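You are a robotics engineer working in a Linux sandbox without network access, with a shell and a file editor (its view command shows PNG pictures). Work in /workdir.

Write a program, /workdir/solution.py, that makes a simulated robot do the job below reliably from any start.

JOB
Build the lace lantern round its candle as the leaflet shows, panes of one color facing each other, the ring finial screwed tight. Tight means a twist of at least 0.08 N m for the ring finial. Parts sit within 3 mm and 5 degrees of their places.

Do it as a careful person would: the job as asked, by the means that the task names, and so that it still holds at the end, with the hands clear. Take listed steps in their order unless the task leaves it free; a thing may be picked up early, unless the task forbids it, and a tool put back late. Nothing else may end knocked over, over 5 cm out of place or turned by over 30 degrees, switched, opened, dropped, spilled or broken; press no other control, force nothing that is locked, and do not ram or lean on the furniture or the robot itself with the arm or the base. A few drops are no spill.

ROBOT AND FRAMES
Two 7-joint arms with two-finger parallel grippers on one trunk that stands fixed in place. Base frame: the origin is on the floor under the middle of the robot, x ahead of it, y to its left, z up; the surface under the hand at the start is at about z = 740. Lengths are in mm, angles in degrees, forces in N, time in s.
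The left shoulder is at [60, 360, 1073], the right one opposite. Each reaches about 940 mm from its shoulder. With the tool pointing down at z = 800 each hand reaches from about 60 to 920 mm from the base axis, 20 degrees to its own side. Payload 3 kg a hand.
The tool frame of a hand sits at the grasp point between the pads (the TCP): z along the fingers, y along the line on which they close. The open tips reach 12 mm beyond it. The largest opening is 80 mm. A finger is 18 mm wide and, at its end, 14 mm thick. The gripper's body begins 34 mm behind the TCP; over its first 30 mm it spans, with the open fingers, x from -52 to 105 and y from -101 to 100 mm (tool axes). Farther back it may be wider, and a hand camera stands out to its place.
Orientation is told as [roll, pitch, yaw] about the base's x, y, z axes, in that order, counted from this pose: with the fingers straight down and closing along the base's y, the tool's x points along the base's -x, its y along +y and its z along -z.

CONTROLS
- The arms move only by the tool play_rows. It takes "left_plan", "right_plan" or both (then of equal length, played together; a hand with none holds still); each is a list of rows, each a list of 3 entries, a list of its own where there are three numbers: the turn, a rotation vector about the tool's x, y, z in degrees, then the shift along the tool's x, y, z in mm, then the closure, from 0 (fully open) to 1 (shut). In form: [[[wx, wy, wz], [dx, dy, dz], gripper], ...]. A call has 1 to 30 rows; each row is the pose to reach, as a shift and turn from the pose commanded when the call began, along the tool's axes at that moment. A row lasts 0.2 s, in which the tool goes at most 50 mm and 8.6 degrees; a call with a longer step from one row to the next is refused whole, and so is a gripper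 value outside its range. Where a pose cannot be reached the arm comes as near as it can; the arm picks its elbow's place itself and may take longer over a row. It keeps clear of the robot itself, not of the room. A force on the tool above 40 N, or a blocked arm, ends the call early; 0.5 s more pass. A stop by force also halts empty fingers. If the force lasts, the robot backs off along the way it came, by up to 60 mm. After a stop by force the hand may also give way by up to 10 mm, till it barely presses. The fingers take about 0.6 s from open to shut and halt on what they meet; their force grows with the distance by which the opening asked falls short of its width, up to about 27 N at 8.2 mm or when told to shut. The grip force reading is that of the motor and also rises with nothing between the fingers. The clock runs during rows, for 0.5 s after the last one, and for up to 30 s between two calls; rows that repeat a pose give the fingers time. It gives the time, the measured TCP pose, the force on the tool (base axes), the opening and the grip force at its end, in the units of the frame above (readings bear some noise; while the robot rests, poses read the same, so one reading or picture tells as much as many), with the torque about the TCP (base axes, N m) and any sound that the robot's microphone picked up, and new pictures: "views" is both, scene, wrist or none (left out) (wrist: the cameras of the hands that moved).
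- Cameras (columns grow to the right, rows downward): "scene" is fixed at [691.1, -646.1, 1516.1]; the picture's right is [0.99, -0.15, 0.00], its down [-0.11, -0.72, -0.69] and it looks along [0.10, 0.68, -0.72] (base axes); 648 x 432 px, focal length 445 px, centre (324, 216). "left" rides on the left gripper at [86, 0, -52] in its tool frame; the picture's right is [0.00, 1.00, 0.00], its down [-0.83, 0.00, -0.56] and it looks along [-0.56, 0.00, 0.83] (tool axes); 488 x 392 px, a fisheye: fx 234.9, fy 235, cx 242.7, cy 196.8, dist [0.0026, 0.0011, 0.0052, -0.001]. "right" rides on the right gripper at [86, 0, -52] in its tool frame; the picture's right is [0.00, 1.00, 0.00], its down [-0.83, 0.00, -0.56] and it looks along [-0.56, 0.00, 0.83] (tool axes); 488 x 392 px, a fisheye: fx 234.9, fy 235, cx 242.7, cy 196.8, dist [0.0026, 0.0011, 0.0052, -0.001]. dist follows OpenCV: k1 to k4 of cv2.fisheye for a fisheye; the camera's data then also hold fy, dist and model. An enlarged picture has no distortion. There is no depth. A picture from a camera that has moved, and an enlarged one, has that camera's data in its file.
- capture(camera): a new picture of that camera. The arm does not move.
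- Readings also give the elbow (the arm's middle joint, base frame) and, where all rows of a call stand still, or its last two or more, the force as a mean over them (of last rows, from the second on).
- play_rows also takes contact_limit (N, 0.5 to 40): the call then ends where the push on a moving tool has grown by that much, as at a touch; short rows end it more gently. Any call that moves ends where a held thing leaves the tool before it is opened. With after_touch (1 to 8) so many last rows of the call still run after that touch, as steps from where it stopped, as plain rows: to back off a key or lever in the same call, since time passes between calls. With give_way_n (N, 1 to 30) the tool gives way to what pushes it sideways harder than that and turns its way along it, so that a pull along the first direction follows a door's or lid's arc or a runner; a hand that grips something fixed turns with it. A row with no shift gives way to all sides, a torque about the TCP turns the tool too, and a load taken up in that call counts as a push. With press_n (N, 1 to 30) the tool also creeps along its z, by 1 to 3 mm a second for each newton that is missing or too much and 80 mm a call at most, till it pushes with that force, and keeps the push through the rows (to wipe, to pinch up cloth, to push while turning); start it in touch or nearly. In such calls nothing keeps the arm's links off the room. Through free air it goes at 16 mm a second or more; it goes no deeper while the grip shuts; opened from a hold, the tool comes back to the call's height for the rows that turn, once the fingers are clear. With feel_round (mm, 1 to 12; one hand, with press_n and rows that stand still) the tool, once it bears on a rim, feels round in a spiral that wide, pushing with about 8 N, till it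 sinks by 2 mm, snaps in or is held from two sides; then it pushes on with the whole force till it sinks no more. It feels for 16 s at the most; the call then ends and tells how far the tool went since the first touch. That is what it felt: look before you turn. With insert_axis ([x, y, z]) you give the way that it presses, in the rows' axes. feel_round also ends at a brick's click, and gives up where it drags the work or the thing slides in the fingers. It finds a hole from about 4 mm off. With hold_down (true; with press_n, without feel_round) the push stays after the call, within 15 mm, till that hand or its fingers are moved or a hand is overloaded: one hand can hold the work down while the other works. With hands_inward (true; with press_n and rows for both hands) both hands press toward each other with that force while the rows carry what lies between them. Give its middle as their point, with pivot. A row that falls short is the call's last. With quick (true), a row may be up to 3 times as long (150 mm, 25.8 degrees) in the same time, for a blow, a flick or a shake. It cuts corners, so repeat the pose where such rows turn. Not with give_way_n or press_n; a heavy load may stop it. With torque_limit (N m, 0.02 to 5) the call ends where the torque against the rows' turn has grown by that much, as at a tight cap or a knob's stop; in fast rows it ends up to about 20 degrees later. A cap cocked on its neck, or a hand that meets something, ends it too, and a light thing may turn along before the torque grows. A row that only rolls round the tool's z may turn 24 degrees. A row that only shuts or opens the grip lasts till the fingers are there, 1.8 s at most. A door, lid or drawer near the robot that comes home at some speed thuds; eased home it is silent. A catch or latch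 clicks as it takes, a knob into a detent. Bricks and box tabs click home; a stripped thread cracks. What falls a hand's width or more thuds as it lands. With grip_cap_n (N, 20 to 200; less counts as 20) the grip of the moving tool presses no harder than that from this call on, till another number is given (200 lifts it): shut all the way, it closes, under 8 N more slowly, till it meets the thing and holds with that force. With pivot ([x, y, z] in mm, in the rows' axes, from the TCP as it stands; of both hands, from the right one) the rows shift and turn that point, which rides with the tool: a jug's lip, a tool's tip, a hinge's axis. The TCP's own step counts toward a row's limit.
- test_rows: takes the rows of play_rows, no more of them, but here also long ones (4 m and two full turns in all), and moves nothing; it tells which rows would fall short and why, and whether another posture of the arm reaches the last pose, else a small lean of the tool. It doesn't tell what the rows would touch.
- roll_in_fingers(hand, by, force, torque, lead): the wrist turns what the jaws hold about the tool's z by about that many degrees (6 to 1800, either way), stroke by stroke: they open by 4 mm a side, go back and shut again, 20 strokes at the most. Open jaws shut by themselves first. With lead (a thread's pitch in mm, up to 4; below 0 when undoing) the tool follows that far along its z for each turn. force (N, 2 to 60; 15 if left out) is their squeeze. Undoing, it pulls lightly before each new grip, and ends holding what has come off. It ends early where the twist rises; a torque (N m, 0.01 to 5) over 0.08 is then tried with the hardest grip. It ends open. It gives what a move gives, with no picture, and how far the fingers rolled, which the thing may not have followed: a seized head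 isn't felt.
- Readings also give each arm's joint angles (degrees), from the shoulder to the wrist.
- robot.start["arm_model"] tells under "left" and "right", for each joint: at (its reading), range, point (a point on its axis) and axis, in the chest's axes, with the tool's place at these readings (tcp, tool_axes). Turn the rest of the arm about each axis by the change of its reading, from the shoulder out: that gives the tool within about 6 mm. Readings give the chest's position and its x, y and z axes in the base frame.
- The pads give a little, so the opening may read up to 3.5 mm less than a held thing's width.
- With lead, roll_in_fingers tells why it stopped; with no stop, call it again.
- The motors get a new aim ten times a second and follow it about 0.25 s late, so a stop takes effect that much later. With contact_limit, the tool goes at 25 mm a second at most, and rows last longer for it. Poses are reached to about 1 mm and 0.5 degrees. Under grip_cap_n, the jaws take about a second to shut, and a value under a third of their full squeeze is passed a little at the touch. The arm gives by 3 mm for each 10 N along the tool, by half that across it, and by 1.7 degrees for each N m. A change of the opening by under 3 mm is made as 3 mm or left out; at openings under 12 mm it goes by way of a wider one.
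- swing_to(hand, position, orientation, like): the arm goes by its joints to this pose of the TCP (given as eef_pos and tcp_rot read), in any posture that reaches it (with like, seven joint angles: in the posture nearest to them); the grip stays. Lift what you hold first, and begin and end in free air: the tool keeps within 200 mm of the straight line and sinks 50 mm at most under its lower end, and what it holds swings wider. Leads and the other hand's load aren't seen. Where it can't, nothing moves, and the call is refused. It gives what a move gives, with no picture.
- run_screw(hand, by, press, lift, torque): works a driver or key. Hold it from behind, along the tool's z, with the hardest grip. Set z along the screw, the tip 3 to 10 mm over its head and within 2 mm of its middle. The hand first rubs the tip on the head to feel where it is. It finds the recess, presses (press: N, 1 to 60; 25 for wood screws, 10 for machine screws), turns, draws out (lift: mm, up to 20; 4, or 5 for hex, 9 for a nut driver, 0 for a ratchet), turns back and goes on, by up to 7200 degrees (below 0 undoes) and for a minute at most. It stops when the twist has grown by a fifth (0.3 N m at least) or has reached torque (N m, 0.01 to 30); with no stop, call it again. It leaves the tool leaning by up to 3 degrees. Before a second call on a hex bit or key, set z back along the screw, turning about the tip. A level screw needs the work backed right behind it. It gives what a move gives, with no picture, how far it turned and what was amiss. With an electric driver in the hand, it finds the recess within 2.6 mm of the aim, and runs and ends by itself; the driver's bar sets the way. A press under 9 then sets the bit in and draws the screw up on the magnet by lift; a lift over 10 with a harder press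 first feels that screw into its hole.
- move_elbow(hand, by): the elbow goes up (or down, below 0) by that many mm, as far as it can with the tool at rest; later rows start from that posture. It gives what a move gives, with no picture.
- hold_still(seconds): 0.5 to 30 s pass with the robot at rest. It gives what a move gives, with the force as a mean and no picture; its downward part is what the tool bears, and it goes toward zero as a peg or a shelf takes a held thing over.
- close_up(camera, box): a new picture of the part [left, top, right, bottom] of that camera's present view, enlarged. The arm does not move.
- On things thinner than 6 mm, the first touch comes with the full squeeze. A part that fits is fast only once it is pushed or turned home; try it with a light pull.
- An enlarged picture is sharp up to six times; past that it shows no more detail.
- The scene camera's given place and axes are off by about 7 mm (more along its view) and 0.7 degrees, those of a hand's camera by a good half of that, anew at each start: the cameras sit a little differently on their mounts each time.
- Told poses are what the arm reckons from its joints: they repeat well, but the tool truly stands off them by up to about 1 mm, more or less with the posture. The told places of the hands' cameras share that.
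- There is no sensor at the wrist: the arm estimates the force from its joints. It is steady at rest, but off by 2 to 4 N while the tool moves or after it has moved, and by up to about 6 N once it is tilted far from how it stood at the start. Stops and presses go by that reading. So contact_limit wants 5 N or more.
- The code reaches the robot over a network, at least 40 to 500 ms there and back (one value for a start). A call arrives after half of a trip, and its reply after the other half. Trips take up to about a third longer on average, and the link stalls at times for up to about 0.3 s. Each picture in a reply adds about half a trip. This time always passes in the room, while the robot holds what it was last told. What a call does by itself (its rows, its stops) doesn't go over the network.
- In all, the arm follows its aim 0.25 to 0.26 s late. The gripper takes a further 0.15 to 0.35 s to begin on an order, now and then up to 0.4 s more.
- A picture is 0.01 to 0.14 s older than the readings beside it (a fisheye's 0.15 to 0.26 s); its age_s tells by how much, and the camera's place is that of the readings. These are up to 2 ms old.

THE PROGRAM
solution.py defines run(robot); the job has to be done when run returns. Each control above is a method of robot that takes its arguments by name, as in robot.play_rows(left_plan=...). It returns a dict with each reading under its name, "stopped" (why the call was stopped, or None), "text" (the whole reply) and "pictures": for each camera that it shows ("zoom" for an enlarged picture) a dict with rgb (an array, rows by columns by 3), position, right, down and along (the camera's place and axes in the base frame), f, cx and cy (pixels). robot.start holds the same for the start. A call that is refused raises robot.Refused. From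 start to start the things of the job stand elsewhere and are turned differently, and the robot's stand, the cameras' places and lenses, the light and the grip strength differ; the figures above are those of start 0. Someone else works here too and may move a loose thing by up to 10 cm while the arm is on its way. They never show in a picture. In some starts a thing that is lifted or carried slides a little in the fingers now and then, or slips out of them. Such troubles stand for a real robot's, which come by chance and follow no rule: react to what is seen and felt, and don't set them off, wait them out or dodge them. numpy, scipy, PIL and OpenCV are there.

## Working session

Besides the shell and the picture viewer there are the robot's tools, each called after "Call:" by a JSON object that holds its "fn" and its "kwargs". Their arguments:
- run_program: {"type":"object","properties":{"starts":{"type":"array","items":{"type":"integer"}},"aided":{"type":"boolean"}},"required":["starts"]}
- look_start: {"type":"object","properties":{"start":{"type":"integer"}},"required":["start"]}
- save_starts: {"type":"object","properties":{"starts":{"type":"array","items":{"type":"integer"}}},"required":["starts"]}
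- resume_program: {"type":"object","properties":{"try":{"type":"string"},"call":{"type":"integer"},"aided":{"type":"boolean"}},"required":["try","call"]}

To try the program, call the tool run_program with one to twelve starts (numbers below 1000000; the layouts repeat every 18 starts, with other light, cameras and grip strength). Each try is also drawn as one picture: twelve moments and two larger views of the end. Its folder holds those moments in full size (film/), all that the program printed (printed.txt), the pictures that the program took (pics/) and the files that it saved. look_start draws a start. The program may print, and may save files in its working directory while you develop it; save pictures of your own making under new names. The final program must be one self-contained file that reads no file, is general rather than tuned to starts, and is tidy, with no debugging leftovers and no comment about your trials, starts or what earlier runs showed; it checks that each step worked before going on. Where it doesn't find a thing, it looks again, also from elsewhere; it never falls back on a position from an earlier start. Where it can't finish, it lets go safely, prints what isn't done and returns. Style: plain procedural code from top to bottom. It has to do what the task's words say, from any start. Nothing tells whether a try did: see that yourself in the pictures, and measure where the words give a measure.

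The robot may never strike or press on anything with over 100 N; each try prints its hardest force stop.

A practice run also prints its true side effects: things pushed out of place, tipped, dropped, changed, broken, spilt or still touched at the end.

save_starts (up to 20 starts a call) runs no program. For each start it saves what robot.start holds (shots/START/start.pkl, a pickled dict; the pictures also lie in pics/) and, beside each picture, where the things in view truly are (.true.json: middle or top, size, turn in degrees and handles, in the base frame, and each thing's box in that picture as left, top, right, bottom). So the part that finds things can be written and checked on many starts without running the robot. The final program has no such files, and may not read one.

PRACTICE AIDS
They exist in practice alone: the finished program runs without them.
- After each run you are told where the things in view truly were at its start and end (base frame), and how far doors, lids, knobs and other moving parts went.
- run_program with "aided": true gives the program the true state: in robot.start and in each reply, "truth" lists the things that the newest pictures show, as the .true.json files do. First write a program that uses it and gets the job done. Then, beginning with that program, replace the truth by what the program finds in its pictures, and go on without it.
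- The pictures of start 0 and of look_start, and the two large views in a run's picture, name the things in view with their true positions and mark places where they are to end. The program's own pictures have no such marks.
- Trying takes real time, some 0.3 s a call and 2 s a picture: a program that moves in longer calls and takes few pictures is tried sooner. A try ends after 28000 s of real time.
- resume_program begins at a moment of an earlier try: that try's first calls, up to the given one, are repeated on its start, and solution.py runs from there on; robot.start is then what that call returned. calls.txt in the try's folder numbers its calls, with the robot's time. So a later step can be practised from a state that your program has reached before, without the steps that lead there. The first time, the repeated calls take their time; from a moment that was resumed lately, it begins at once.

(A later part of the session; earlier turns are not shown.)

Call:
{"fn": "run_program", "kwargs": {"starts": [112,113,114,115,116,117,118,119,120,121,122,123]}}

```text
start 112: the program ran to its end; ended at 785 s after 510 calls; force stops 0; side effects: none; picture: runs/047_start112/film.png
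truly, at the start (base frame, mm): lantern plinth middle [800.0, -132.0, 750.0], turned -97.0 degrees; candle socket middle [874.0, -278.0, 755.0], turned 177.0 degrees; votive candle middle [790.0, 99.0, 764.0], turned 23.0 degrees; grooved post middle [754.0, 195.0, 814.0], turned -85.0 degrees; grooved post middle [702.0, 190.0, 814.0], turned -85.0 degrees; grooved post middle [650.0, 186.0, 814.0], turned -85.0 degrees; grooved post middle [598.0, 181.0, 814.0], turned -85.0 degrees; pink lace pane middle [754.0, -419.0, 799.0], turned -82.0 degrees; teal lace pane middle [703.0, -425.0, 799.0], turned -82.0 degrees; teal lace pane middle [806.0, -412.0, 799.0], turned -82.0 degrees; pink lace pane middle [858.0, -405.0, 799.0], turned -82.0 degrees; crown frame middle [635.0, 57.0, 749.0], turned -57.0 degrees; lantern roof middle [686.0, -256.0, 770.0], turned -88.0 degrees; ring finial middle [632.0, -142.0, 747.0], turned 64.0 degrees; post stand middle [676.0, 188.0, 751.0], turned 5.0 degrees; purple satin spool middle [535.0, 473.0, 774.0], turned 11.0 degrees
truly, at the end (base frame, mm): lantern plinth middle [648.0, -102.0, 750.0], turned -99.0 degrees; candle socket middle [648.0, -102.0, 761.0], turned -99.0 degrees; votive candle middle [648.0, -102.0, 774.0], turned -160.0 degrees; grooved post middle [683.0, -150.0, 814.0], turned -99.0 degrees; grooved post middle [600.0, -136.0, 814.0], turned 171.0 degrees; grooved post middle [613.0, -54.0, 814.0], turned 80.0 degrees; grooved post middle [696.0, -67.0, 814.0], turned 171.0 degrees; pink lace pane middle [690.0, -109.0, 814.0], turned -99.0 degrees; teal lace pane middle [655.0, -60.0, 814.0], turned -9.0 degrees; teal lace pane middle [641.0, -144.0, 814.0], turned -9.0 degrees; pink lace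 pane middle [606.0, -95.0, 814.0], turned -99.0 degrees; crown frame middle [648.0, -102.0, 879.0], turned -100.0 degrees; lantern roof middle [648.0, -102.0, 909.0], turned -100.0 degrees; ring finial middle [648.0, -102.0, 953.0], turned 81.0 degrees; purple satin spool middle [535.0, 473.0, 774.0], turned 11.0 degrees; red satin spool middle [525.0, 526.0, 774.0], turned -169.0 degrees
Setback with the post 1: the left hand was stopped on its way: stopped in row 5 (left hand): the held thing left the tool; the commanded pose is now the measured one.
The lantern is built and its finial is tight.

start 113: the program ran to its end; ended at 902 s after 474 calls; force stops 0; side effects: none; picture: runs/047_start113/film.png
truly, at the start (base frame, mm): lantern plinth middle [780.0, 19.0, 750.0], turned -44.0 degrees; candle socket middle [922.0, -137.0, 755.0], turned 11.0 degrees; votive candle middle [786.0, 236.0, 764.0], turned -64.0 degrees; grooved post middle [749.0, 353.0, 814.0], turned -84.0 degrees; grooved post middle [697.0, 348.0, 814.0], turned -84.0 degrees; grooved post middle [645.0, 342.0, 814.0], turned -84.0 degrees; grooved post middle [593.0, 337.0, 814.0], turned -84.0 degrees; pink lace pane middle [811.0, -268.0, 799.0], turned -111.0 degrees; teal lace pane middle [762.0, -249.0, 799.0], turned -111.0 degrees; teal lace pane middle [859.0, -287.0, 799.0], turned -111.0 degrees; pink lace pane middle [908.0, -305.0, 799.0], turned -111.0 degrees; crown frame middle [647.0, 168.0, 749.0], turned -96.0 degrees; lantern roof middle [701.0, -84.0, 770.0], turned -46.0 degrees; ring finial middle [611.0, -30.0, 747.0], turned -93.0 degrees; post stand middle [671.0, 345.0, 751.0], turned 6.0 degrees; pane stand middle [837.0,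 -278.0, 750.0], turned -21.0 degrees
truly, at the end (base frame, mm): lantern plinth middle [696.0, 11.0, 750.0], turned 150.0 degrees; candle socket middle [696.0, 10.0, 761.0], turned 13.0 degrees; votive candle middle [695.0, 10.0, 774.0], turned 96.0 degrees; grooved post middle [711.0, -47.0, 814.0], turned -121.0 degrees; grooved post middle [639.0, -5.0, 814.0], turned -30.0 degrees; grooved post middle [753.0, 26.0, 814.0], turned 150.0 degrees; grooved post middle [681.0, 68.0, 814.0], turned 150.0 degrees; pink lace pane middle [732.0, -11.0, 814.0], turned -120.0 degrees; teal lace pane middle [717.0, 47.0, 814.0], turned 150.0 degrees; teal lace pane middle [675.0, -26.0, 814.0], turned 150.0 degrees; pink lace pane middle [660.0, 32.0, 814.0], turned -120.0 degrees; crown frame middle [696.0, 11.0, 879.0], turned -120.0 degrees; lantern roof middle [696.0, 11.0, 909.0], turned -31.0 degrees; ring finial middle [696.0, 11.0, 953.0], turned 60.0 degrees; post stand middle [671.0, 345.0, 751.0], turned 6.0 degrees; leaf pair middle [737.0, -585.0, 745.0], turned -84.0 degrees
The lantern is built and its finial is tight.

start 114: the program ran to its end; ended at 739 s after 462 calls; force stops 0; side effects: none; picture: runs/047_start114/film.png
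truly, at the start (base frame, mm): lantern plinth middle [752.0, -44.0, 750.0], turned -67.0 degrees; candle socket middle [838.0, -146.0, 755.0], turned -66.0 degrees; votive candle middle [780.0, 257.0, 764.0], turned 169.0 degrees; grooved post middle [734.0, 190.0, 814.0], turned -102.0 degrees; grooved post middle [683.0, 201.0, 814.0], turned -102.0 degrees; grooved post middle [632.0, 211.0, 814.0], turned -102.0 degrees; grooved post middle [581.0, 222.0, 814.0], turned -102.0 degrees; pink lace pane middle [793.0, -327.0, 799.0], turned -104.0 degrees; teal lace pane middle [742.0, -314.0, 799.0], turned -104.0 degrees; teal lace pane middle [843.0, -339.0, 799.0], turned -104.0 degrees; pink lace pane middle [894.0, -351.0, 799.0], turned -104.0 degrees; crown frame middle [639.0, 104.0, 749.0], turned -74.0 degrees; lantern roof middle [672.0, -175.0, 770.0], turned -49.0 degrees; ring finial middle [794.0, 130.0, 747.0], turned -122.0 degrees; pane stand middle [821.0, -333.0, 750.0], turned -14.0 degrees; post stand middle [657.0, 206.0, 751.0], turned -12.0 degrees
truly, at the end (base frame, mm): lantern plinth middle [656.0, -36.0, 750.0], turned 169.0 degrees; candle socket middle [656.0, -36.0, 761.0], turned 144.0 degrees; votive candle middle [656.0, -36.0, 774.0], turned -180.0 degrees; grooved post middle [706.0, -3.0, 814.0], turned 168.0 degrees; grooved post middle [623.0, 14.0, 814.0], turned 168.0 degrees; grooved post middle [607.0, -68.0, 814.0], turned 168.0 degrees; grooved post middle [689.0, -85.0, 814.0], turned -12.0 degrees; pink lace pane middle [698.0, -44.0, 814.0], turned 79.0 degrees; teal lace pane middle [664.0, 6.0, 814.0], turned 169.0 degrees; teal lace pane middle [647.0, -77.0, 814.0], turned 169.0 degrees; pink lace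 pane middle [615.0, -27.0, 814.0], turned 79.0 degrees; crown frame middle [656.0, -36.0, 879.0], turned -102.0 degrees; lantern roof middle [656.0, -36.0, 909.0], turned -103.0 degrees; ring finial middle [656.0, -36.0, 953.0], turned 38.0 degrees; purple satin spool middle [535.0, 544.0, 774.0], turned 11.0 degrees; red satin spool middle [525.0, 597.0, 774.0], turned -169.0 degrees
Setback with the roof: the right hand was stopped on its way: stopped in row 3 (right hand): the held thing left the tool; the commanded pose is now the measured one.
The lantern is built and its finial is tight.

start 115: the program ran to its end; ended at 896 s after 470 calls; force stops 0; side effects: none; picture: runs/047_start115/film.png
truly, at the start (base frame, mm): lantern plinth middle [758.0, -46.0, 750.0], turned -61.0 degrees; candle socket middle [822.0, -157.0, 755.0], turned -50.0 degrees; votive candle middle [823.0, 190.0, 764.0], turned 42.0 degrees; grooved post middle [733.0, 261.0, 814.0], turned -114.0 degrees; grooved post middle [686.0, 282.0, 814.0], turned -114.0 degrees; grooved post middle [638.0, 304.0, 814.0], turned -114.0 degrees; grooved post middle [591.0, 325.0, 814.0], turned -114.0 degrees; pink lace pane middle [741.0, -350.0, 799.0], turned -79.0 degrees; teal lace pane middle [690.0, -360.0, 799.0], turned -79.0 degrees; teal lace pane middle [792.0, -340.0, 799.0], turned -79.0 degrees; pink lace pane middle [843.0, -330.0, 799.0], turned -79.0 degrees; crown frame middle [652.0, 80.0, 749.0], turned -51.0 degrees; lantern roof middle [692.0, -211.0, 770.0], turned -83.0 degrees; ring finial middle [596.0, -26.0, 747.0], turned -48.0 degrees; post stand middle [662.0, 293.0, 751.0], turned -24.0 degrees; purple satin spool middle [535.0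, 544.0, 774.0], turned 11.0 degrees
truly, at the end (base frame, mm): lantern plinth middle [655.0, -78.0, 750.0], turned -16.0 degrees; candle socket middle [655.0, -79.0, 761.0], turned 26.0 degrees; votive candle middle [654.0, -79.0, 774.0], turned -59.0 degrees; grooved post middle [603.0, -107.0, 814.0], turned 164.0 degrees; grooved post middle [627.0, -26.0, 814.0], turned 164.0 degrees; grooved post middle [707.0, -50.0, 814.0], turned 163.0 degrees; grooved post middle [684.0, -130.0, 814.0], turned -17.0 degrees; pink lace pane middle [615.0, -66.0, 814.0], turned -106.0 degrees; teal lace pane middle [667.0, -38.0, 814.0], turned -16.0 degrees; teal lace pane middle [643.0, -119.0, 814.0], turned -16.0 degrees; pink lace pane middle [696.0, -90.0, 814.0], turned -106.0 degrees; crown frame middle [655.0, -78.0, 879.0], turned -107.0 degrees; lantern roof middle [655.0, -78.0, 909.0], turned -107.0 degrees; ring finial middle [655.0, -78.0, 953.0], turned 54.0 degrees; purple satin spool middle [535.0, 544.0, 774.0], turned 11.0 degrees; post stand middle [662.0, 293.0, 751.0], turned -24.0 degrees
Setback with the plinth: the right hand was stopped on its way: stopped in row 15 (right hand): the held thing left the tool; the commanded pose is now the measured one.
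The lantern is built and its finial is tight.

start 116: the program ran to its end; ended at 2045 s after 1264 calls; force stops 0; side effects: ln pane1 on the floor; picture: runs/047_start116/film.png
truly, at the start (base frame, mm): lantern plinth middle [756.0, 1.0, 750.0], turned -102.0 degrees; candle socket middle [814.0, -153.0, 755.0], turned -50.0 degrees; votive candle middle [757.0, 220.0, 764.0], turned 76.0 degrees; grooved post middle [725.0, 343.0, 814.0], turned -71.0 degrees; grooved post middle [675.0, 327.0, 814.0], turned -71.0 degrees; grooved post middle [626.0, 310.0, 814.0], turned -71.0 degrees; grooved post middle [577.0, 293.0, 814.0], turned -71.0 degrees; pink lace pane middle [705.0, -314.0, 799.0], turned -79.0 degrees; teal lace pane middle [654.0, -324.0, 799.0], turned -79.0 degrees; teal lace pane middle [756.0, -304.0, 799.0], turned -79.0 degrees; pink lace pane middle [807.0, -294.0, 799.0], turned -79.0 degrees; crown frame middle [610.0, 148.0, 749.0], turned -85.0 degrees; lantern roof middle [627.0, -116.0, 770.0], turned 23.0 degrees; ring finial middle [581.0, -14.0, 747.0], turned -25.0 degrees; pane stand middle [733.0, -309.0, 750.0], turned 11.0 degrees; post stand middle [651.0, 318.0, 751.0], turned 19.0 degrees
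truly, at the end (base frame, mm): lantern plinth middle [704.0, 11.0, 750.0], turned -48.0 degrees; candle socket middle [704.0, 11.0, 761.0], turned 62.0 degrees; votive candle middle [703.0, 11.0, 774.0], turned -77.0 degrees; grooved post middle [764.0, 8.0, 814.0], turned -48.0 degrees; grooved post middle [701.0, -48.0, 814.0], turned -138.0 degrees; grooved post middle [645.0, 14.0, 814.0], turned -139.0 degrees; grooved post middle [707.0, 70.0, 814.0], turned -139.0 degrees; pink lace pane middle [735.0, 40.0, 814.0], turned -48.0 degrees; teal lace pane middle [634.0, -46.0, 2.0], turned 51.0 degrees; teal lace pane middle [676.0, 43.0, 814.0], turned 42.0 degrees; pink lace pane middle [673.0, -17.0, 814.0], turned -48.0 degrees; crown frame middle [610.0, 148.0, 749.0], turned -85.0 degrees; lantern roof middle [627.0, -116.0, 770.0], turned 23.0 degrees; ring finial middle [562.0, 37.0, 747.0], turned 33.0 degrees; post stand middle [651.0, 318.0, 751.0], turned 19.0 degrees; pane stand middle [733.0, -309.0, 750.0], turned 11.0 degrees
Setback with the teal 0: the right hand was stopped on its way: stopped in row 5 (right hand): the held thing left the tool; the commanded pose is now the measured one.
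Setback with the teal 0: the teal 0 is not where it should be.
Setback with the teal 0: the teal 0 is not where it should be.
Setback with the teal 0: the teal 0 is not where it should be.
Setback with the pink 0: the right hand was stopped on its way: stopped in row 5 (right hand): the held thing left the tool; the commanded pose is now the measured one.
Setback with the teal 0: the teal 0 is not where it should be.
Setback with the teal 0: the teal 0 is not where it should be.
Setback with the teal 0: the teal 0 is not where it should be.
Setback with the teal 0: the teal 0 is not where it should be.
Setback with the teal 0: the teal 0 is not where it should be.
Setback with the teal 0: the teal 0 is not where it should be.
Setback with the teal 0: the teal 0 is not where it should be.
Setback with the teal 0: the teal 0 is not where it should be.
Setback with the teal 0: the teal 0 is not where it should be.
Setback with the teal 0: the teal 0 is not where it should be.
Setback with the teal 0: the teal 0 is not where it should be.
Setback with the teal 0: the teal 0 is not where it should be.
Setback with the teal 0: the teal 0 is not where it should be.
Setback with the teal 0: the teal 0 is not where it should be.
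Setback with the teal 0: the teal 0 is not where it should be.
Setback with the teal 0: the teal 0 is not where it should be.
Setback with the teal 0: the teal 0 is not where it should be.
Setback with the teal 0: no hand gets at the teal 0.
Stopped: no way on with the teal 0. Not fitted: teal 0, frame, roof, finial.

start 117: the program ran to its end; ended at 986 s after 548 calls; force stops 0; side effects: none; picture: runs/047_start117/film.png
truly, at the start (base frame, mm): lantern plinth middle [769.0, -80.0, 750.0], turned -73.0 degrees; candle socket middle [882.0, -280.0, 755.0], turned 131.0 degrees; votive candle middle [862.0, 236.0, 764.0], turned 6.0 degrees; grooved post middle [739.0, 267.0, 814.0], turned -40.0 degrees; grooved post middle [705.0, 227.0, 814.0], turned -40.0 degrees; grooved post middle [671.0, 188.0, 814.0], turned -40.0 degrees; grooved post middle [637.0, 148.0, 814.0], turned -40.0 degrees; pink lace pane middle [741.0, -420.0, 799.0], turned -79.0 degrees; teal lace pane middle [690.0, -430.0, 799.0], turned -79.0 degrees; teal lace pane middle [792.0, -410.0, 799.0], turned -79.0 degrees; pink lace pane middle [843.0, -400.0, 799.0], turned -79.0 degrees; crown frame middle [657.0, 51.0, 749.0], turned -65.0 degrees; lantern roof middle [685.0, -259.0, 770.0], turned -75.0 degrees; ring finial middle [603.0, -65.0, 747.0], turned 158.0 degrees; post stand middle [688.0, 207.0, 751.0], turned 50.0 degrees; purple satin spool middle [535.0, 473.0, 774.0], turned 11.0 degrees
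truly, at the end (base frame, mm): lantern plinth middle [646.0, -103.0, 750.0], turned -108.0 degrees; candle socket middle [647.0, -103.0, 761.0], turned 149.0 degrees; votive candle middle [647.0, -102.0, 774.0], turned 51.0 degrees; grooved post middle [673.0, -155.0, 814.0], turned 72.0 degrees; grooved post middle [593.0, -130.0, 814.0], turned 162.0 degrees; grooved post middle [619.0, -50.0, 814.0], turned 162.0 degrees; grooved post middle [699.0, -75.0, 814.0], turned 162.0 degrees; pink lace pane middle [686.0, -116.0, 814.0], turned -107.0 degrees; teal lace pane middle [659.0, -62.0, 814.0], turned -17.0 degrees; teal lace pane middle [633.0, -143.0, 814.0], turned -17.0 degrees; pink lace pane middle [606.0, -90.0, 814.0], turned -107.0 degrees; crown frame middle [646.0, -103.0, 879.0], turned -108.0 degrees; lantern roof middle [646.0, -103.0, 909.0], turned -109.0 degrees; ring finial middle [646.0, -103.0, 953.0], turned 61.0 degrees; purple satin spool middle [535.0, 473.0, 774.0], turned 11.0 degrees; red satin spool middle [525.0, 526.0, 774.0], turned -169.0 degrees
Setback with the plinth: the right hand was stopped on its way: stopped in row 5 (right hand): the held thing left the tool; the commanded pose is now the measured one.
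Setback with the pink 0: the right hand was stopped on its way: stopped in row 5 (right hand): the held thing left the tool; the commanded pose is now the measured one.
The lantern is built and its finial is tight.

start 118: the program ran to its end; ended at 741 s after 485 calls; force stops 0; side effects: none; picture: runs/047_start118/film.png
truly, at the start (base frame, mm): lantern plinth middle [789.0, -11.0, 750.0], turned -99.0 degrees; candle socket middle [863.0, -146.0, 755.0], turned 95.0 degrees; votive candle middle [828.0, 213.0, 764.0], turned -126.0 degrees; grooved post middle [722.0, 307.0, 814.0], turned -62.0 degrees; grooved post middle [676.0, 282.0, 814.0], turned -62.0 degrees; grooved post middle [630.0, 258.0, 814.0], turned -62.0 degrees; grooved post middle [584.0, 234.0, 814.0], turned -62.0 degrees; pink lace pane middle [787.0, -324.0, 799.0], turned -94.0 degrees; teal lace pane middle [735.0, -320.0, 799.0], turned -94.0 degrees; teal lace pane middle [839.0, -328.0, 799.0], turned -94.0 degrees; pink lace pane middle [890.0, -331.0, 799.0], turned -94.0 degrees; crown frame middle [672.0, 120.0, 749.0], turned -72.0 degrees; lantern roof middle [713.0, -175.0, 770.0], turned -96.0 degrees; ring finial middle [607.0, -68.0, 747.0], turned -96.0 degrees; post stand middle [653.0, 270.0, 751.0], turned 28.0 degrees; leaf pair middle [737.0, -656.0, 745.0], turned -84.0 degrees
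truly, at the end (base frame, mm): lantern plinth middle [689.0, -21.0, 750.0], turned -121.0 degrees; candle socket middle [689.0, -21.0, 761.0], turned -67.0 degrees; votive candle middle [689.0, -21.0, 774.0], turned 113.0 degrees; grooved post middle [702.0, -78.0, 814.0], turned 148.0 degrees; grooved post middle [631.0, -35.0, 814.0], turned 148.0 degrees; grooved post middle [675.0, 37.0, 814.0], turned 148.0 degrees; grooved post middle [746.0, -7.0, 814.0], turned 148.0 degrees; pink lace pane middle [725.0, -43.0, 814.0], turned 59.0 degrees; teal lace pane middle [711.0, 15.0, 814.0], turned 148.0 degrees; teal lace pane middle [667.0, -57.0, 814.0], turned 149.0 degrees; pink lace pane middle [653.0, 2.0, 814.0], turned 59.0 degrees; crown frame middle [689.0, -21.0, 879.0], turned 148.0 degrees; lantern roof middle [689.0, -21.0, 909.0], turned -122.0 degrees; ring finial middle [689.0, -21.0, 953.0], turned 57.0 degrees; purple satin spool middle [535.0, 544.0, 774.0], turned 11.0 degrees; post stand middle [653.0, 270.0, 751.0], turned 28.0 degrees
Setback with the candle: the candle is not where it should be.
The lantern is built and its finial is tight.

start 119: the program ran to its end; ended at 837 s after 493 calls; force stops 0; side effects: none; picture: runs/047_start119/film.png
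truly, at the start (base frame, mm): lantern plinth middle [781.0, -76.0, 750.0], turned -99.0 degrees; candle socket middle [877.0, -278.0, 755.0], turned -97.0 degrees; votive candle middle [931.0, 212.0, 764.0], turned -78.0 degrees; grooved post middle [768.0, 141.0, 814.0], turned -98.0 degrees; grooved post middle [716.0, 148.0, 814.0], turned -98.0 degrees; grooved post middle [665.0, 154.0, 814.0], turned -98.0 degrees; grooved post middle [613.0, 161.0, 814.0], turned -98.0 degrees; pink lace pane middle [761.0, -413.0, 799.0], turned -93.0 degrees; teal lace pane middle [709.0, -411.0, 799.0], turned -93.0 degrees; teal lace pane middle [813.0, -416.0, 799.0], turned -93.0 degrees; pink lace pane middle [865.0, -418.0, 799.0], turned -93.0 degrees; crown frame middle [639.0, 34.0, 749.0], turned -74.0 degrees; lantern roof middle [656.0, -276.0, 770.0], turned 179.0 degrees; ring finial middle [605.0, -138.0, 747.0], turned -5.0 degrees; post stand middle [690.0, 151.0, 751.0], turned -8.0 degrees
truly, at the end (base frame, mm): lantern plinth middle [649.0, -98.0, 750.0], turned -100.0 degrees; candle socket middle [650.0, -99.0, 761.0], turned 160.0 degrees; votive candle middle [650.0, -99.0, 774.0], turned -153.0 degrees; grooved post middle [698.0, -65.0, 814.0], turned -11.0 degrees; grooved post middle [615.0, -50.0, 814.0], turned -11.0 degrees; grooved post middle [600.0, -132.0, 814.0], turned -11.0 degrees; grooved post middle [683.0, -147.0, 814.0], turned -11.0 degrees; pink lace pane middle [691.0, -106.0, 814.0], turned 80.0 degrees; teal lace pane middle [657.0, -57.0, 814.0], turned 170.0 degrees; teal lace pane middle [641.0, -140.0, 814.0], turned 170.0 degrees; pink lace pane middle [607.0, -90.0, 814.0], turned 80.0 degrees; crown frame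 middle [649.0, -98.0, 879.0], turned -11.0 degrees; lantern roof middle [649.0, -98.0, 909.0], turned 168.0 degrees; ring finial middle [649.0, -98.0, 953.0], turned 59.0 degrees; purple satin spool middle [535.0, 473.0, 774.0], turned 11.0 degrees; red satin spool middle [525.0, 526.0, 774.0], turned -169.0 degrees
Setback with the candle: the left hand was stopped on its way: stopped in row 5 (left hand): the held thing left the tool; the commanded pose is now the measured one.
The lantern is built and its finial is tight.

start 120: the program ran to its end; ended at 2590 s after 1281 calls; force stops 0; side effects: none; picture: runs/047_start120/film.png
truly, at the start (base frame, mm): lantern plinth middle [737.0, 57.0, 750.0], turned 55.0 degrees; candle socket middle [847.0, -30.0, 755.0], turned 49.0 degrees; votive candle middle [762.0, 306.0, 764.0], turned 129.0 degrees; grooved post middle [744.0, 397.0, 814.0], turned -76.0 degrees; grooved post middle [693.0, 385.0, 814.0], turned -76.0 degrees; grooved post middle [643.0, 373.0, 814.0], turned -76.0 degrees; grooved post middle [592.0, 360.0, 814.0], turned -76.0 degrees; pink lace pane middle [759.0, -205.0, 799.0], turned -83.0 degrees; teal lace pane middle [707.0, -211.0, 799.0], turned -83.0 degrees; teal lace pane middle [810.0, -198.0, 799.0], turned -83.0 degrees; pink lace pane middle [862.0, -191.0, 799.0], turned -83.0 degrees; crown frame middle [640.0, 243.0, 749.0], turned -55.0 degrees; lantern roof middle [665.0, -81.0, 770.0], turned -42.0 degrees; ring finial middle [613.0, 32.0, 747.0], turned 127.0 degrees; post stand middle [668.0, 379.0, 751.0], turned 14.0 degrees; leaf pair middle [737.0, -514.0, 745.0], turned -84.0 degrees
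truly, at the end (base frame, mm): lantern plinth middle [656.0, 76.0, 750.0], turned 96.0 degrees; candle socket middle [657.0, 76.0, 761.0], turned -1.0 degrees; votive candle middle [656.0, 76.0, 774.0], turned 178.0 degrees; grooved post middle [744.0, 397.0, 814.0], turned -77.0 degrees; grooved post middle [693.0, 385.0, 814.0], turned -76.0 degrees; grooved post middle [643.0, 373.0, 814.0], turned -76.0 degrees; grooved post middle [592.0, 360.0, 814.0], turned -76.0 degrees; pink lace pane middle [759.0, -205.0, 799.0], turned -83.0 degrees; teal lace pane middle [707.0, -211.0, 799.0], turned -83.0 degrees; teal lace pane middle [805.0, -137.0, 794.0], turned 97.0 degrees; pink lace pane middle [862.0, -191.0, 799.0], turned -83.0 degrees; crown frame middle [640.0, 243.0, 749.0], turned -55.0 degrees; lantern roof middle [665.0, -81.0, 770.0], turned -42.0 degrees; ring finial middle [778.0, 177.0, 747.0], turned -23.0 degrees; post stand middle [668.0, 379.0, 751.0], turned 14.0 degrees; leaf pair middle [737.0, -514.0, 745.0], turned -84.0 degrees
Setback with the candle: the left hand was stopped on its way: it fell short.
Setback with the post 0: the post 0 is not where it should be.
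Setback with the post 0: the post 0 is not where it should be.
Setback with the post 0: the post 0 is not where it should be.
Setback with the post 0: the fingers missed the post 0.
Setback with the post 0: the post 0 has moved.
Setback with the post 0: the post 0 is not where it should be.
Setback with the post 0: the post 0 is not where it should be.
Setback with the post 0: the post 0 is not where it should be.
Setback with the post 0: the post 0 is not where it should be.
Setback with the post 0: the post 0 is not where it should be.
Stopped: no way on with the post 0. Not fitted: post 0, post 1, post 2, post 3, teal 0, pink 0, teal 1, pink 1, frame, roof, finial.

start 121: the program ran to its end; ended at 1482 s after 685 calls; force stops 0; side effects: none; picture: runs/047_start121/film.png
truly, at the start (base frame, mm): lantern plinth middle [742.0, 91.0, 750.0], turned -103.0 degrees; candle socket middle [886.0, -106.0, 755.0], turned 14.0 degrees; votive candle middle [568.0, 38.0, 764.0], turned -126.0 degrees; grooved post middle [722.0, 376.0, 814.0], turned -77.0 degrees; grooved post middle [672.0, 364.0, 814.0], turned -77.0 degrees; grooved post middle [621.0, 352.0, 814.0], turned -77.0 degrees; grooved post middle [571.0, 339.0, 814.0], turned -77.0 degrees; pink lace pane middle [751.0, -220.0, 799.0], turned -92.0 degrees; teal lace pane middle [699.0, -219.0, 799.0], turned -92.0 degrees; teal lace pane middle [803.0, -222.0, 799.0], turned -92.0 degrees; pink lace pane middle [855.0, -223.0, 799.0], turned -92.0 degrees; crown frame middle [603.0, 210.0, 749.0], turned -74.0 degrees; lantern roof middle [654.0, -88.0, 770.0], turned -88.0 degrees; ring finial middle [831.0, -34.0, 747.0], turned 100.0 degrees; post stand middle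 [647.0, 358.0, 751.0], turned 13.0 degrees; pane stand middle [779.0, -221.0, 750.0], turned -2.0 degrees
truly, at the end (base frame, mm): lantern plinth middle [664.0, 53.0, 750.0], turned -24.0 degrees; candle socket middle [663.0, 53.0, 761.0], turned 46.0 degrees; votive candle middle [663.0, 54.0, 774.0], turned 129.0 degrees; grooved post middle [719.0, 75.0, 814.0], turned 155.0 degrees; grooved post middle [642.0, 109.0, 814.0], turned 156.0 degrees; grooved post middle [685.0, -2.0, 814.0], turned 156.0 degrees; grooved post middle [608.0, 32.0, 814.0], turned 156.0 degrees; pink lace pane middle [625.0, 71.0, 814.0], turned 66.0 degrees; teal lace pane middle [681.0, 92.0, 814.0], turned 156.0 degrees; teal lace pane middle [646.0, 15.0, 814.0], turned 156.0 degrees; pink lace pane middle [702.0, 36.0, 814.0], turned -114.0 degrees; crown frame middle [664.0, 53.0, 879.0], turned -24.0 degrees; lantern roof middle [664.0, 53.0, 909.0], turned -114.0 degrees; ring finial middle [664.0, 53.0, 953.0], turned 76.0 degrees; post stand middle [647.0, 358.0, 751.0], turned 13.0 degrees; leaf pair middle [702.0, -550.0, 745.0], turned -84.0 degrees
Setback with the socket: no hand gets at the socket.
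Setback with the socket: no hand gets at the socket.
The lantern is built and its finial is tight.

start 122: the program ran to its end; ended at 743 s after 456 calls; force stops 0; side effects: none; picture: runs/047_start122/film.png
truly, at the start (base frame, mm): lantern plinth middle [749.0, -198.0, 750.0], turned -51.0 degrees; candle socket middle [937.0, -360.0, 755.0], turned -4.0 degrees; votive candle middle [730.0, 214.0, 764.0], turned 135.0 degrees; grooved post middle [742.0, 93.0, 814.0], turned -83.0 degrees; grooved post middle [690.0, 87.0, 814.0], turned -83.0 degrees; grooved post middle [639.0, 81.0, 814.0], turned -83.0 degrees; grooved post middle [587.0, 74.0, 814.0], turned -83.0 degrees; pink lace pane middle [741.0, -491.0, 799.0], turned -79.0 degrees; teal lace pane middle [690.0, -501.0, 799.0], turned -79.0 degrees; teal lace pane middle [792.0, -481.0, 799.0], turned -79.0 degrees; pink lace pane middle [843.0, -471.0, 799.0], turned -79.0 degrees; crown frame middle [640.0, -44.0, 749.0], turned -74.0 degrees; lantern roof middle [692.0, -353.0, 770.0], turned -83.0 degrees; ring finial middle [881.0, -265.0, 747.0], turned 97.0 degrees; post stand middle [665.0, 84.0, 751.0], turned 7.0 degrees; purple satin spool middle [535.0, 402.0, 774.0], turned 11.0 degrees
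truly, at the end (base frame, mm): lantern plinth middle [633.0, -61.0, 750.0], turned -30.0 degrees; candle socket middle [633.0, -61.0, 761.0], turned 37.0 degrees; votive candle middle [634.0, -60.0, 774.0], turned -27.0 degrees; grooved post middle [649.0, -119.0, 814.0], turned 150.0 degrees; grooved post middle [690.0, -45.0, 814.0], turned 150.0 degrees; grooved post middle [617.0, -4.0, 814.0], turned 150.0 degrees; grooved post middle [576.0, -77.0, 814.0], turned 149.0 degrees; pink lace pane middle [597.0, -40.0, 814.0], turned -120.0 degrees; teal lace pane middle [654.0, -25.0, 814.0], turned -29.0 degrees; teal lace pane middle [612.0, -97.0, 814.0], turned -30.0 degrees; pink lace pane middle [670.0, -82.0, 814.0], turned -120.0 degrees; crown frame middle [633.0, -61.0, 879.0], turned 150.0 degrees; lantern roof middle [633.0, -62.0, 909.0], turned -121.0 degrees; ring finial middle [633.0, -62.0, 953.0], turned 58.0 degrees; spool dowel middle [723.0, 507.0, 759.0], turned -52.0 degrees; purple satin spool middle [535.0, 402.0, 774.0], turned 11.0 degrees
The lantern is built and its finial is tight.

start 123: the program ran to its end; ended at 754 s after 433 calls; force stops 0; side effects: none; picture: runs/047_start123/film.png
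truly, at the start (base frame, mm): lantern plinth middle [746.0, 39.0, 750.0], turned -72.0 degrees; candle socket middle [781.0, -114.0, 755.0], turned 132.0 degrees; votive candle middle [831.0, 189.0, 764.0], turned -88.0 degrees; grooved post middle [693.0, 308.0, 814.0], turned -107.0 degrees; grooved post middle [644.0, 324.0, 814.0], turned -107.0 degrees; grooved post middle [594.0, 339.0, 814.0], turned -107.0 degrees; grooved post middle [544.0, 355.0, 814.0], turned -107.0 degrees; pink lace pane middle [777.0, -311.0, 799.0], turned -43.0 degrees; teal lace pane middle [741.0, -349.0, 799.0], turned -43.0 degrees; teal lace pane middle [812.0, -273.0, 799.0], turned -43.0 degrees; pink lace pane middle [848.0, -235.0, 799.0], turned -43.0 degrees; crown frame middle [603.0, 140.0, 749.0], turned -74.0 degrees; lantern roof middle [656.0, -176.0, 770.0], turned -38.0 degrees; ring finial middle [585.0, -67.0, 747.0], turned -6.0 degrees; post stand middle [619.0, 332.0, 751.0], turned -17.0 degrees; purple satin spool middle [499.0, 579.0, 774.0], turned 11.0 degrees
truly, at the end (base frame, mm): lantern plinth middle [672.0, -20.0, 750.0], turned -29.0 degrees; candle socket middle [671.0, -20.0, 761.0], turned -126.0 degrees; votive candle middle [671.0, -20.0, 774.0], turned -126.0 degrees; grooved post middle [615.0, -36.0, 814.0], turned 151.0 degrees; grooved post middle [656.0, 37.0, 814.0], turned 150.0 degrees; grooved post middle [729.0, -4.0, 814.0], turned 151.0 degrees; grooved post middle [688.0, -77.0, 814.0], turned -120.0 degrees; pink lace pane middle [635.0, 1.0, 814.0], turned -119.0 degrees; teal lace pane middle [693.0, 17.0, 814.0], turned -29.0 degrees; teal lace pane middle [651.0, -57.0, 814.0], turned -29.0 degrees; pink lace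 pane middle [708.0, -41.0, 814.0], turned -120.0 degrees; crown frame middle [672.0, -20.0, 879.0], turned -30.0 degrees; lantern roof middle [672.0, -20.0, 909.0], turned -30.0 degrees; ring finial middle [672.0, -20.0, 953.0], turned 41.0 degrees; post stand middle [619.0, 332.0, 751.0], turned -17.0 degrees; lace frill middle [778.0, -553.0, 745.0], turned -79.0 degrees
The lantern is built and its finial is tight.
```

```bash
cd /workdir; ls; ls runs | tail -30; wc -l src/*.py; ls runs/047_start116 runs/047_start120; cat runs/047_start116/printed.txt; echo ------; cat runs/047_start120/printed.txt
```

```text
__pycache__
dev
dump.py
mk.sh
pics
runs
shots
solution.py
src
src_v0
src_v1
src_v2
src_v3
src_v4
src_v5
src_v6
start0
041_start13
041_start17
042_start1
043_start85
044_start100
044_start101
044_start102
044_start103
044_start104
044_start105
044_start106
044_start107
044_start108
044_start109
044_start110
044_start111
045_start101
046_start110
047_start112
047_start113
047_start114
047_start115
047_start116
047_start117
047_start118
047_start119
047_start120
047_start121
047_start122
047_start123
   74 src/a_base.py
  180 src/b_models.py
  165 src/c_motion.py
  477 src/d_vision.py
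  357 src/e_plan.py
  195 src/f_look.py
  574 src/g_steps.py
 2022 total
runs/047_start116:
calls.txt
film
film.png
pics
printed.txt
solution.py

runs/047_start120:
calls.txt
film
film.png
pics
printed.txt
solution.py
Setback with the teal 0: the right hand was stopped on its way: stopped in row 5 (right hand): the held thing left the tool; the commanded pose is now the measured one.
Setback with the teal 0: the teal 0 is not where it should be.
Setback with the teal 0: the teal 0 is not where it should be.
Setback with the teal 0: the teal 0 is not where it should be.
Setback with the pink 0: the right hand was stopped on its way: stopped in row 5 (right hand): the held thing left the tool; the commanded pose is now the measured one.
Setback with the teal 0: the teal 0 is not where it should be.
Setback with the teal 0: the teal 0 is not where it should be.
Setback with the teal 0: the teal 0 is not where it should be.
Setback with the teal 0: the teal 0 is not where it should be.
Setback with the teal 0: the teal 0 is not where it should be.
Setback with the teal 0: the teal 0 is not where it should be.
Setback with the teal 0: the teal 0 is not where it should be.
Setback with the teal 0: the teal 0 is not where it should be.
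Setback with the teal 0: the teal 0 is not where it should be.
Setback with the teal 0: the teal 0 is not where it should be.
Setback with the teal 0: the teal 0 is not where it should be.
Setback with the teal 0: the teal 0 is not where it should be.
Setback with the teal 0: the teal 0 is not where it should be.
Setback with the teal 0: the teal 0 is not where it should be.
Setback with the teal 0: the teal 0 is not where it should be.
Setback with the teal 0: the teal 0 is not where it should be.
Setback with the teal 0: the teal 0 is not where it should be.
Setback with the teal 0: no hand gets at the teal 0.
Stopped: no way on with the teal 0. Not fitted: teal 0, frame, roof, finial.
------
Setback with the candle: the left hand was stopped on its way: it fell short.
Setback with the post 0: the post 0 is not where it should be.
Setback with the post 0: the post 0 is not where it should be.
Setback with the post 0: the post 0 is not where it should be.
Setback with the post 0: the fingers missed the post 0.
Setback with the post 0: the post 0 has moved.
Setback with the post 0: the post 0 is not where it should be.
Setback with the post 0: the post 0 is not where it should be.
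Setback with the post 0: the post 0 is not where it should be.
Setback with the post 0: the post 0 is not where it should be.
Setback with the post 0: the post 0 is not where it should be.
Stopped: no way on with the post 0. Not fitted: post 0, post 1, post 2, post 3, teal 0, pink 0, teal 1, pink 1, frame, roof, finial.
```

View /workdir/runs/047_start116/film.png

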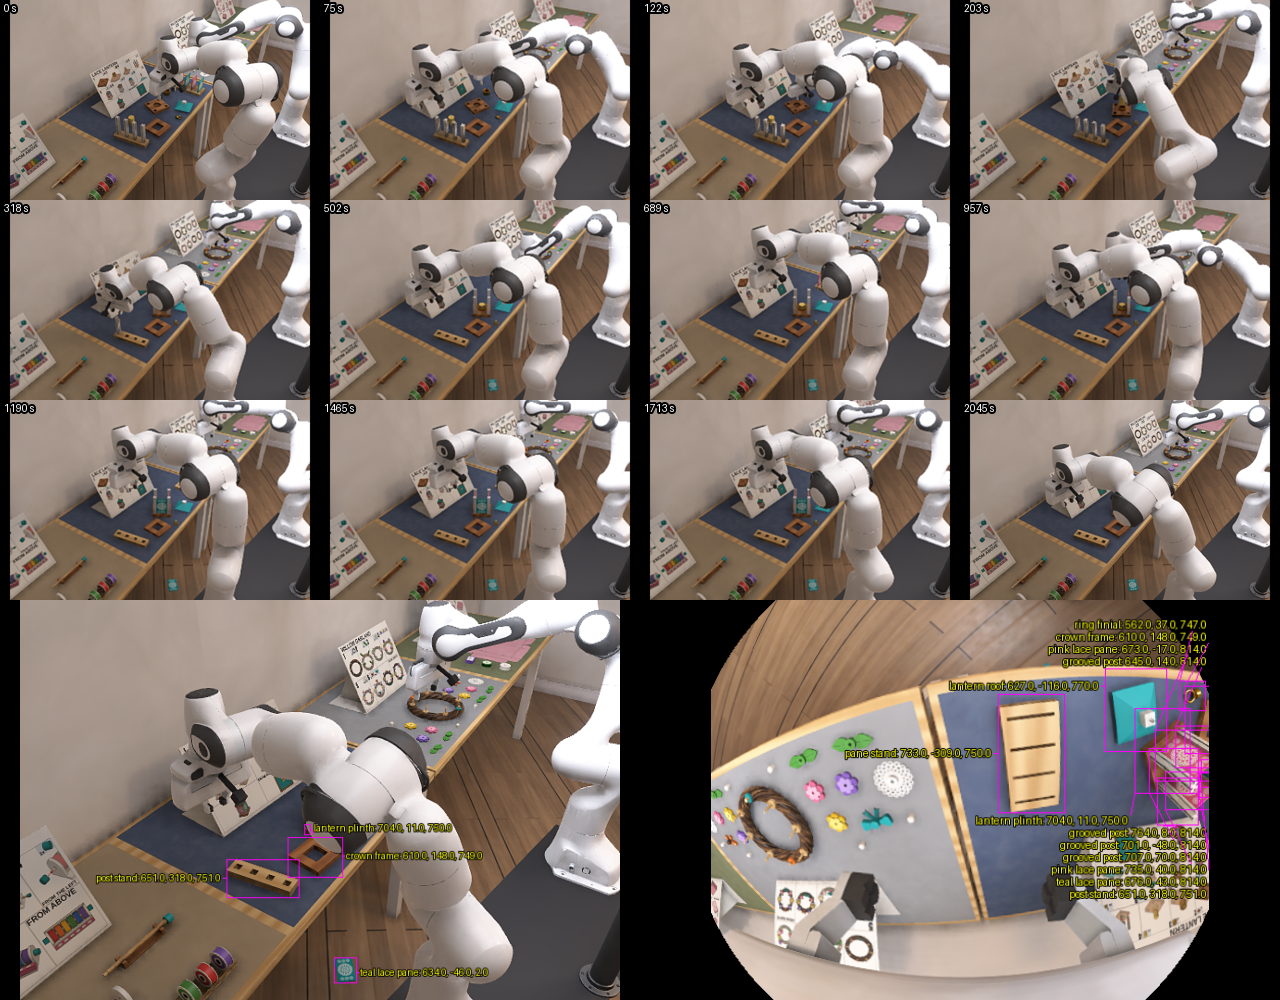

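```bash
cd /workdir; awk '{print}' runs/047_start116/calls.txt | cut -c1-220 | awk 'NR>=1 && NR<=3'; grep -n "left the tool" runs/047_start116/calls.txt | cut -c1-300; ls runs/047_start116/film; ls runs/047_start116/pics | wc -l
```

```text
1 0.2 s close_up
2 0.5 s close_up
3 1.3 s close_up
00_0s.png
01_75s.png
02_122s.png
03_203s.png
04_318s.png
05_502s.png
06_689s.png
07_957s.png
08_1190s.png
09_1465s.png
10_1713s.png
11_2045s.png
1486
```

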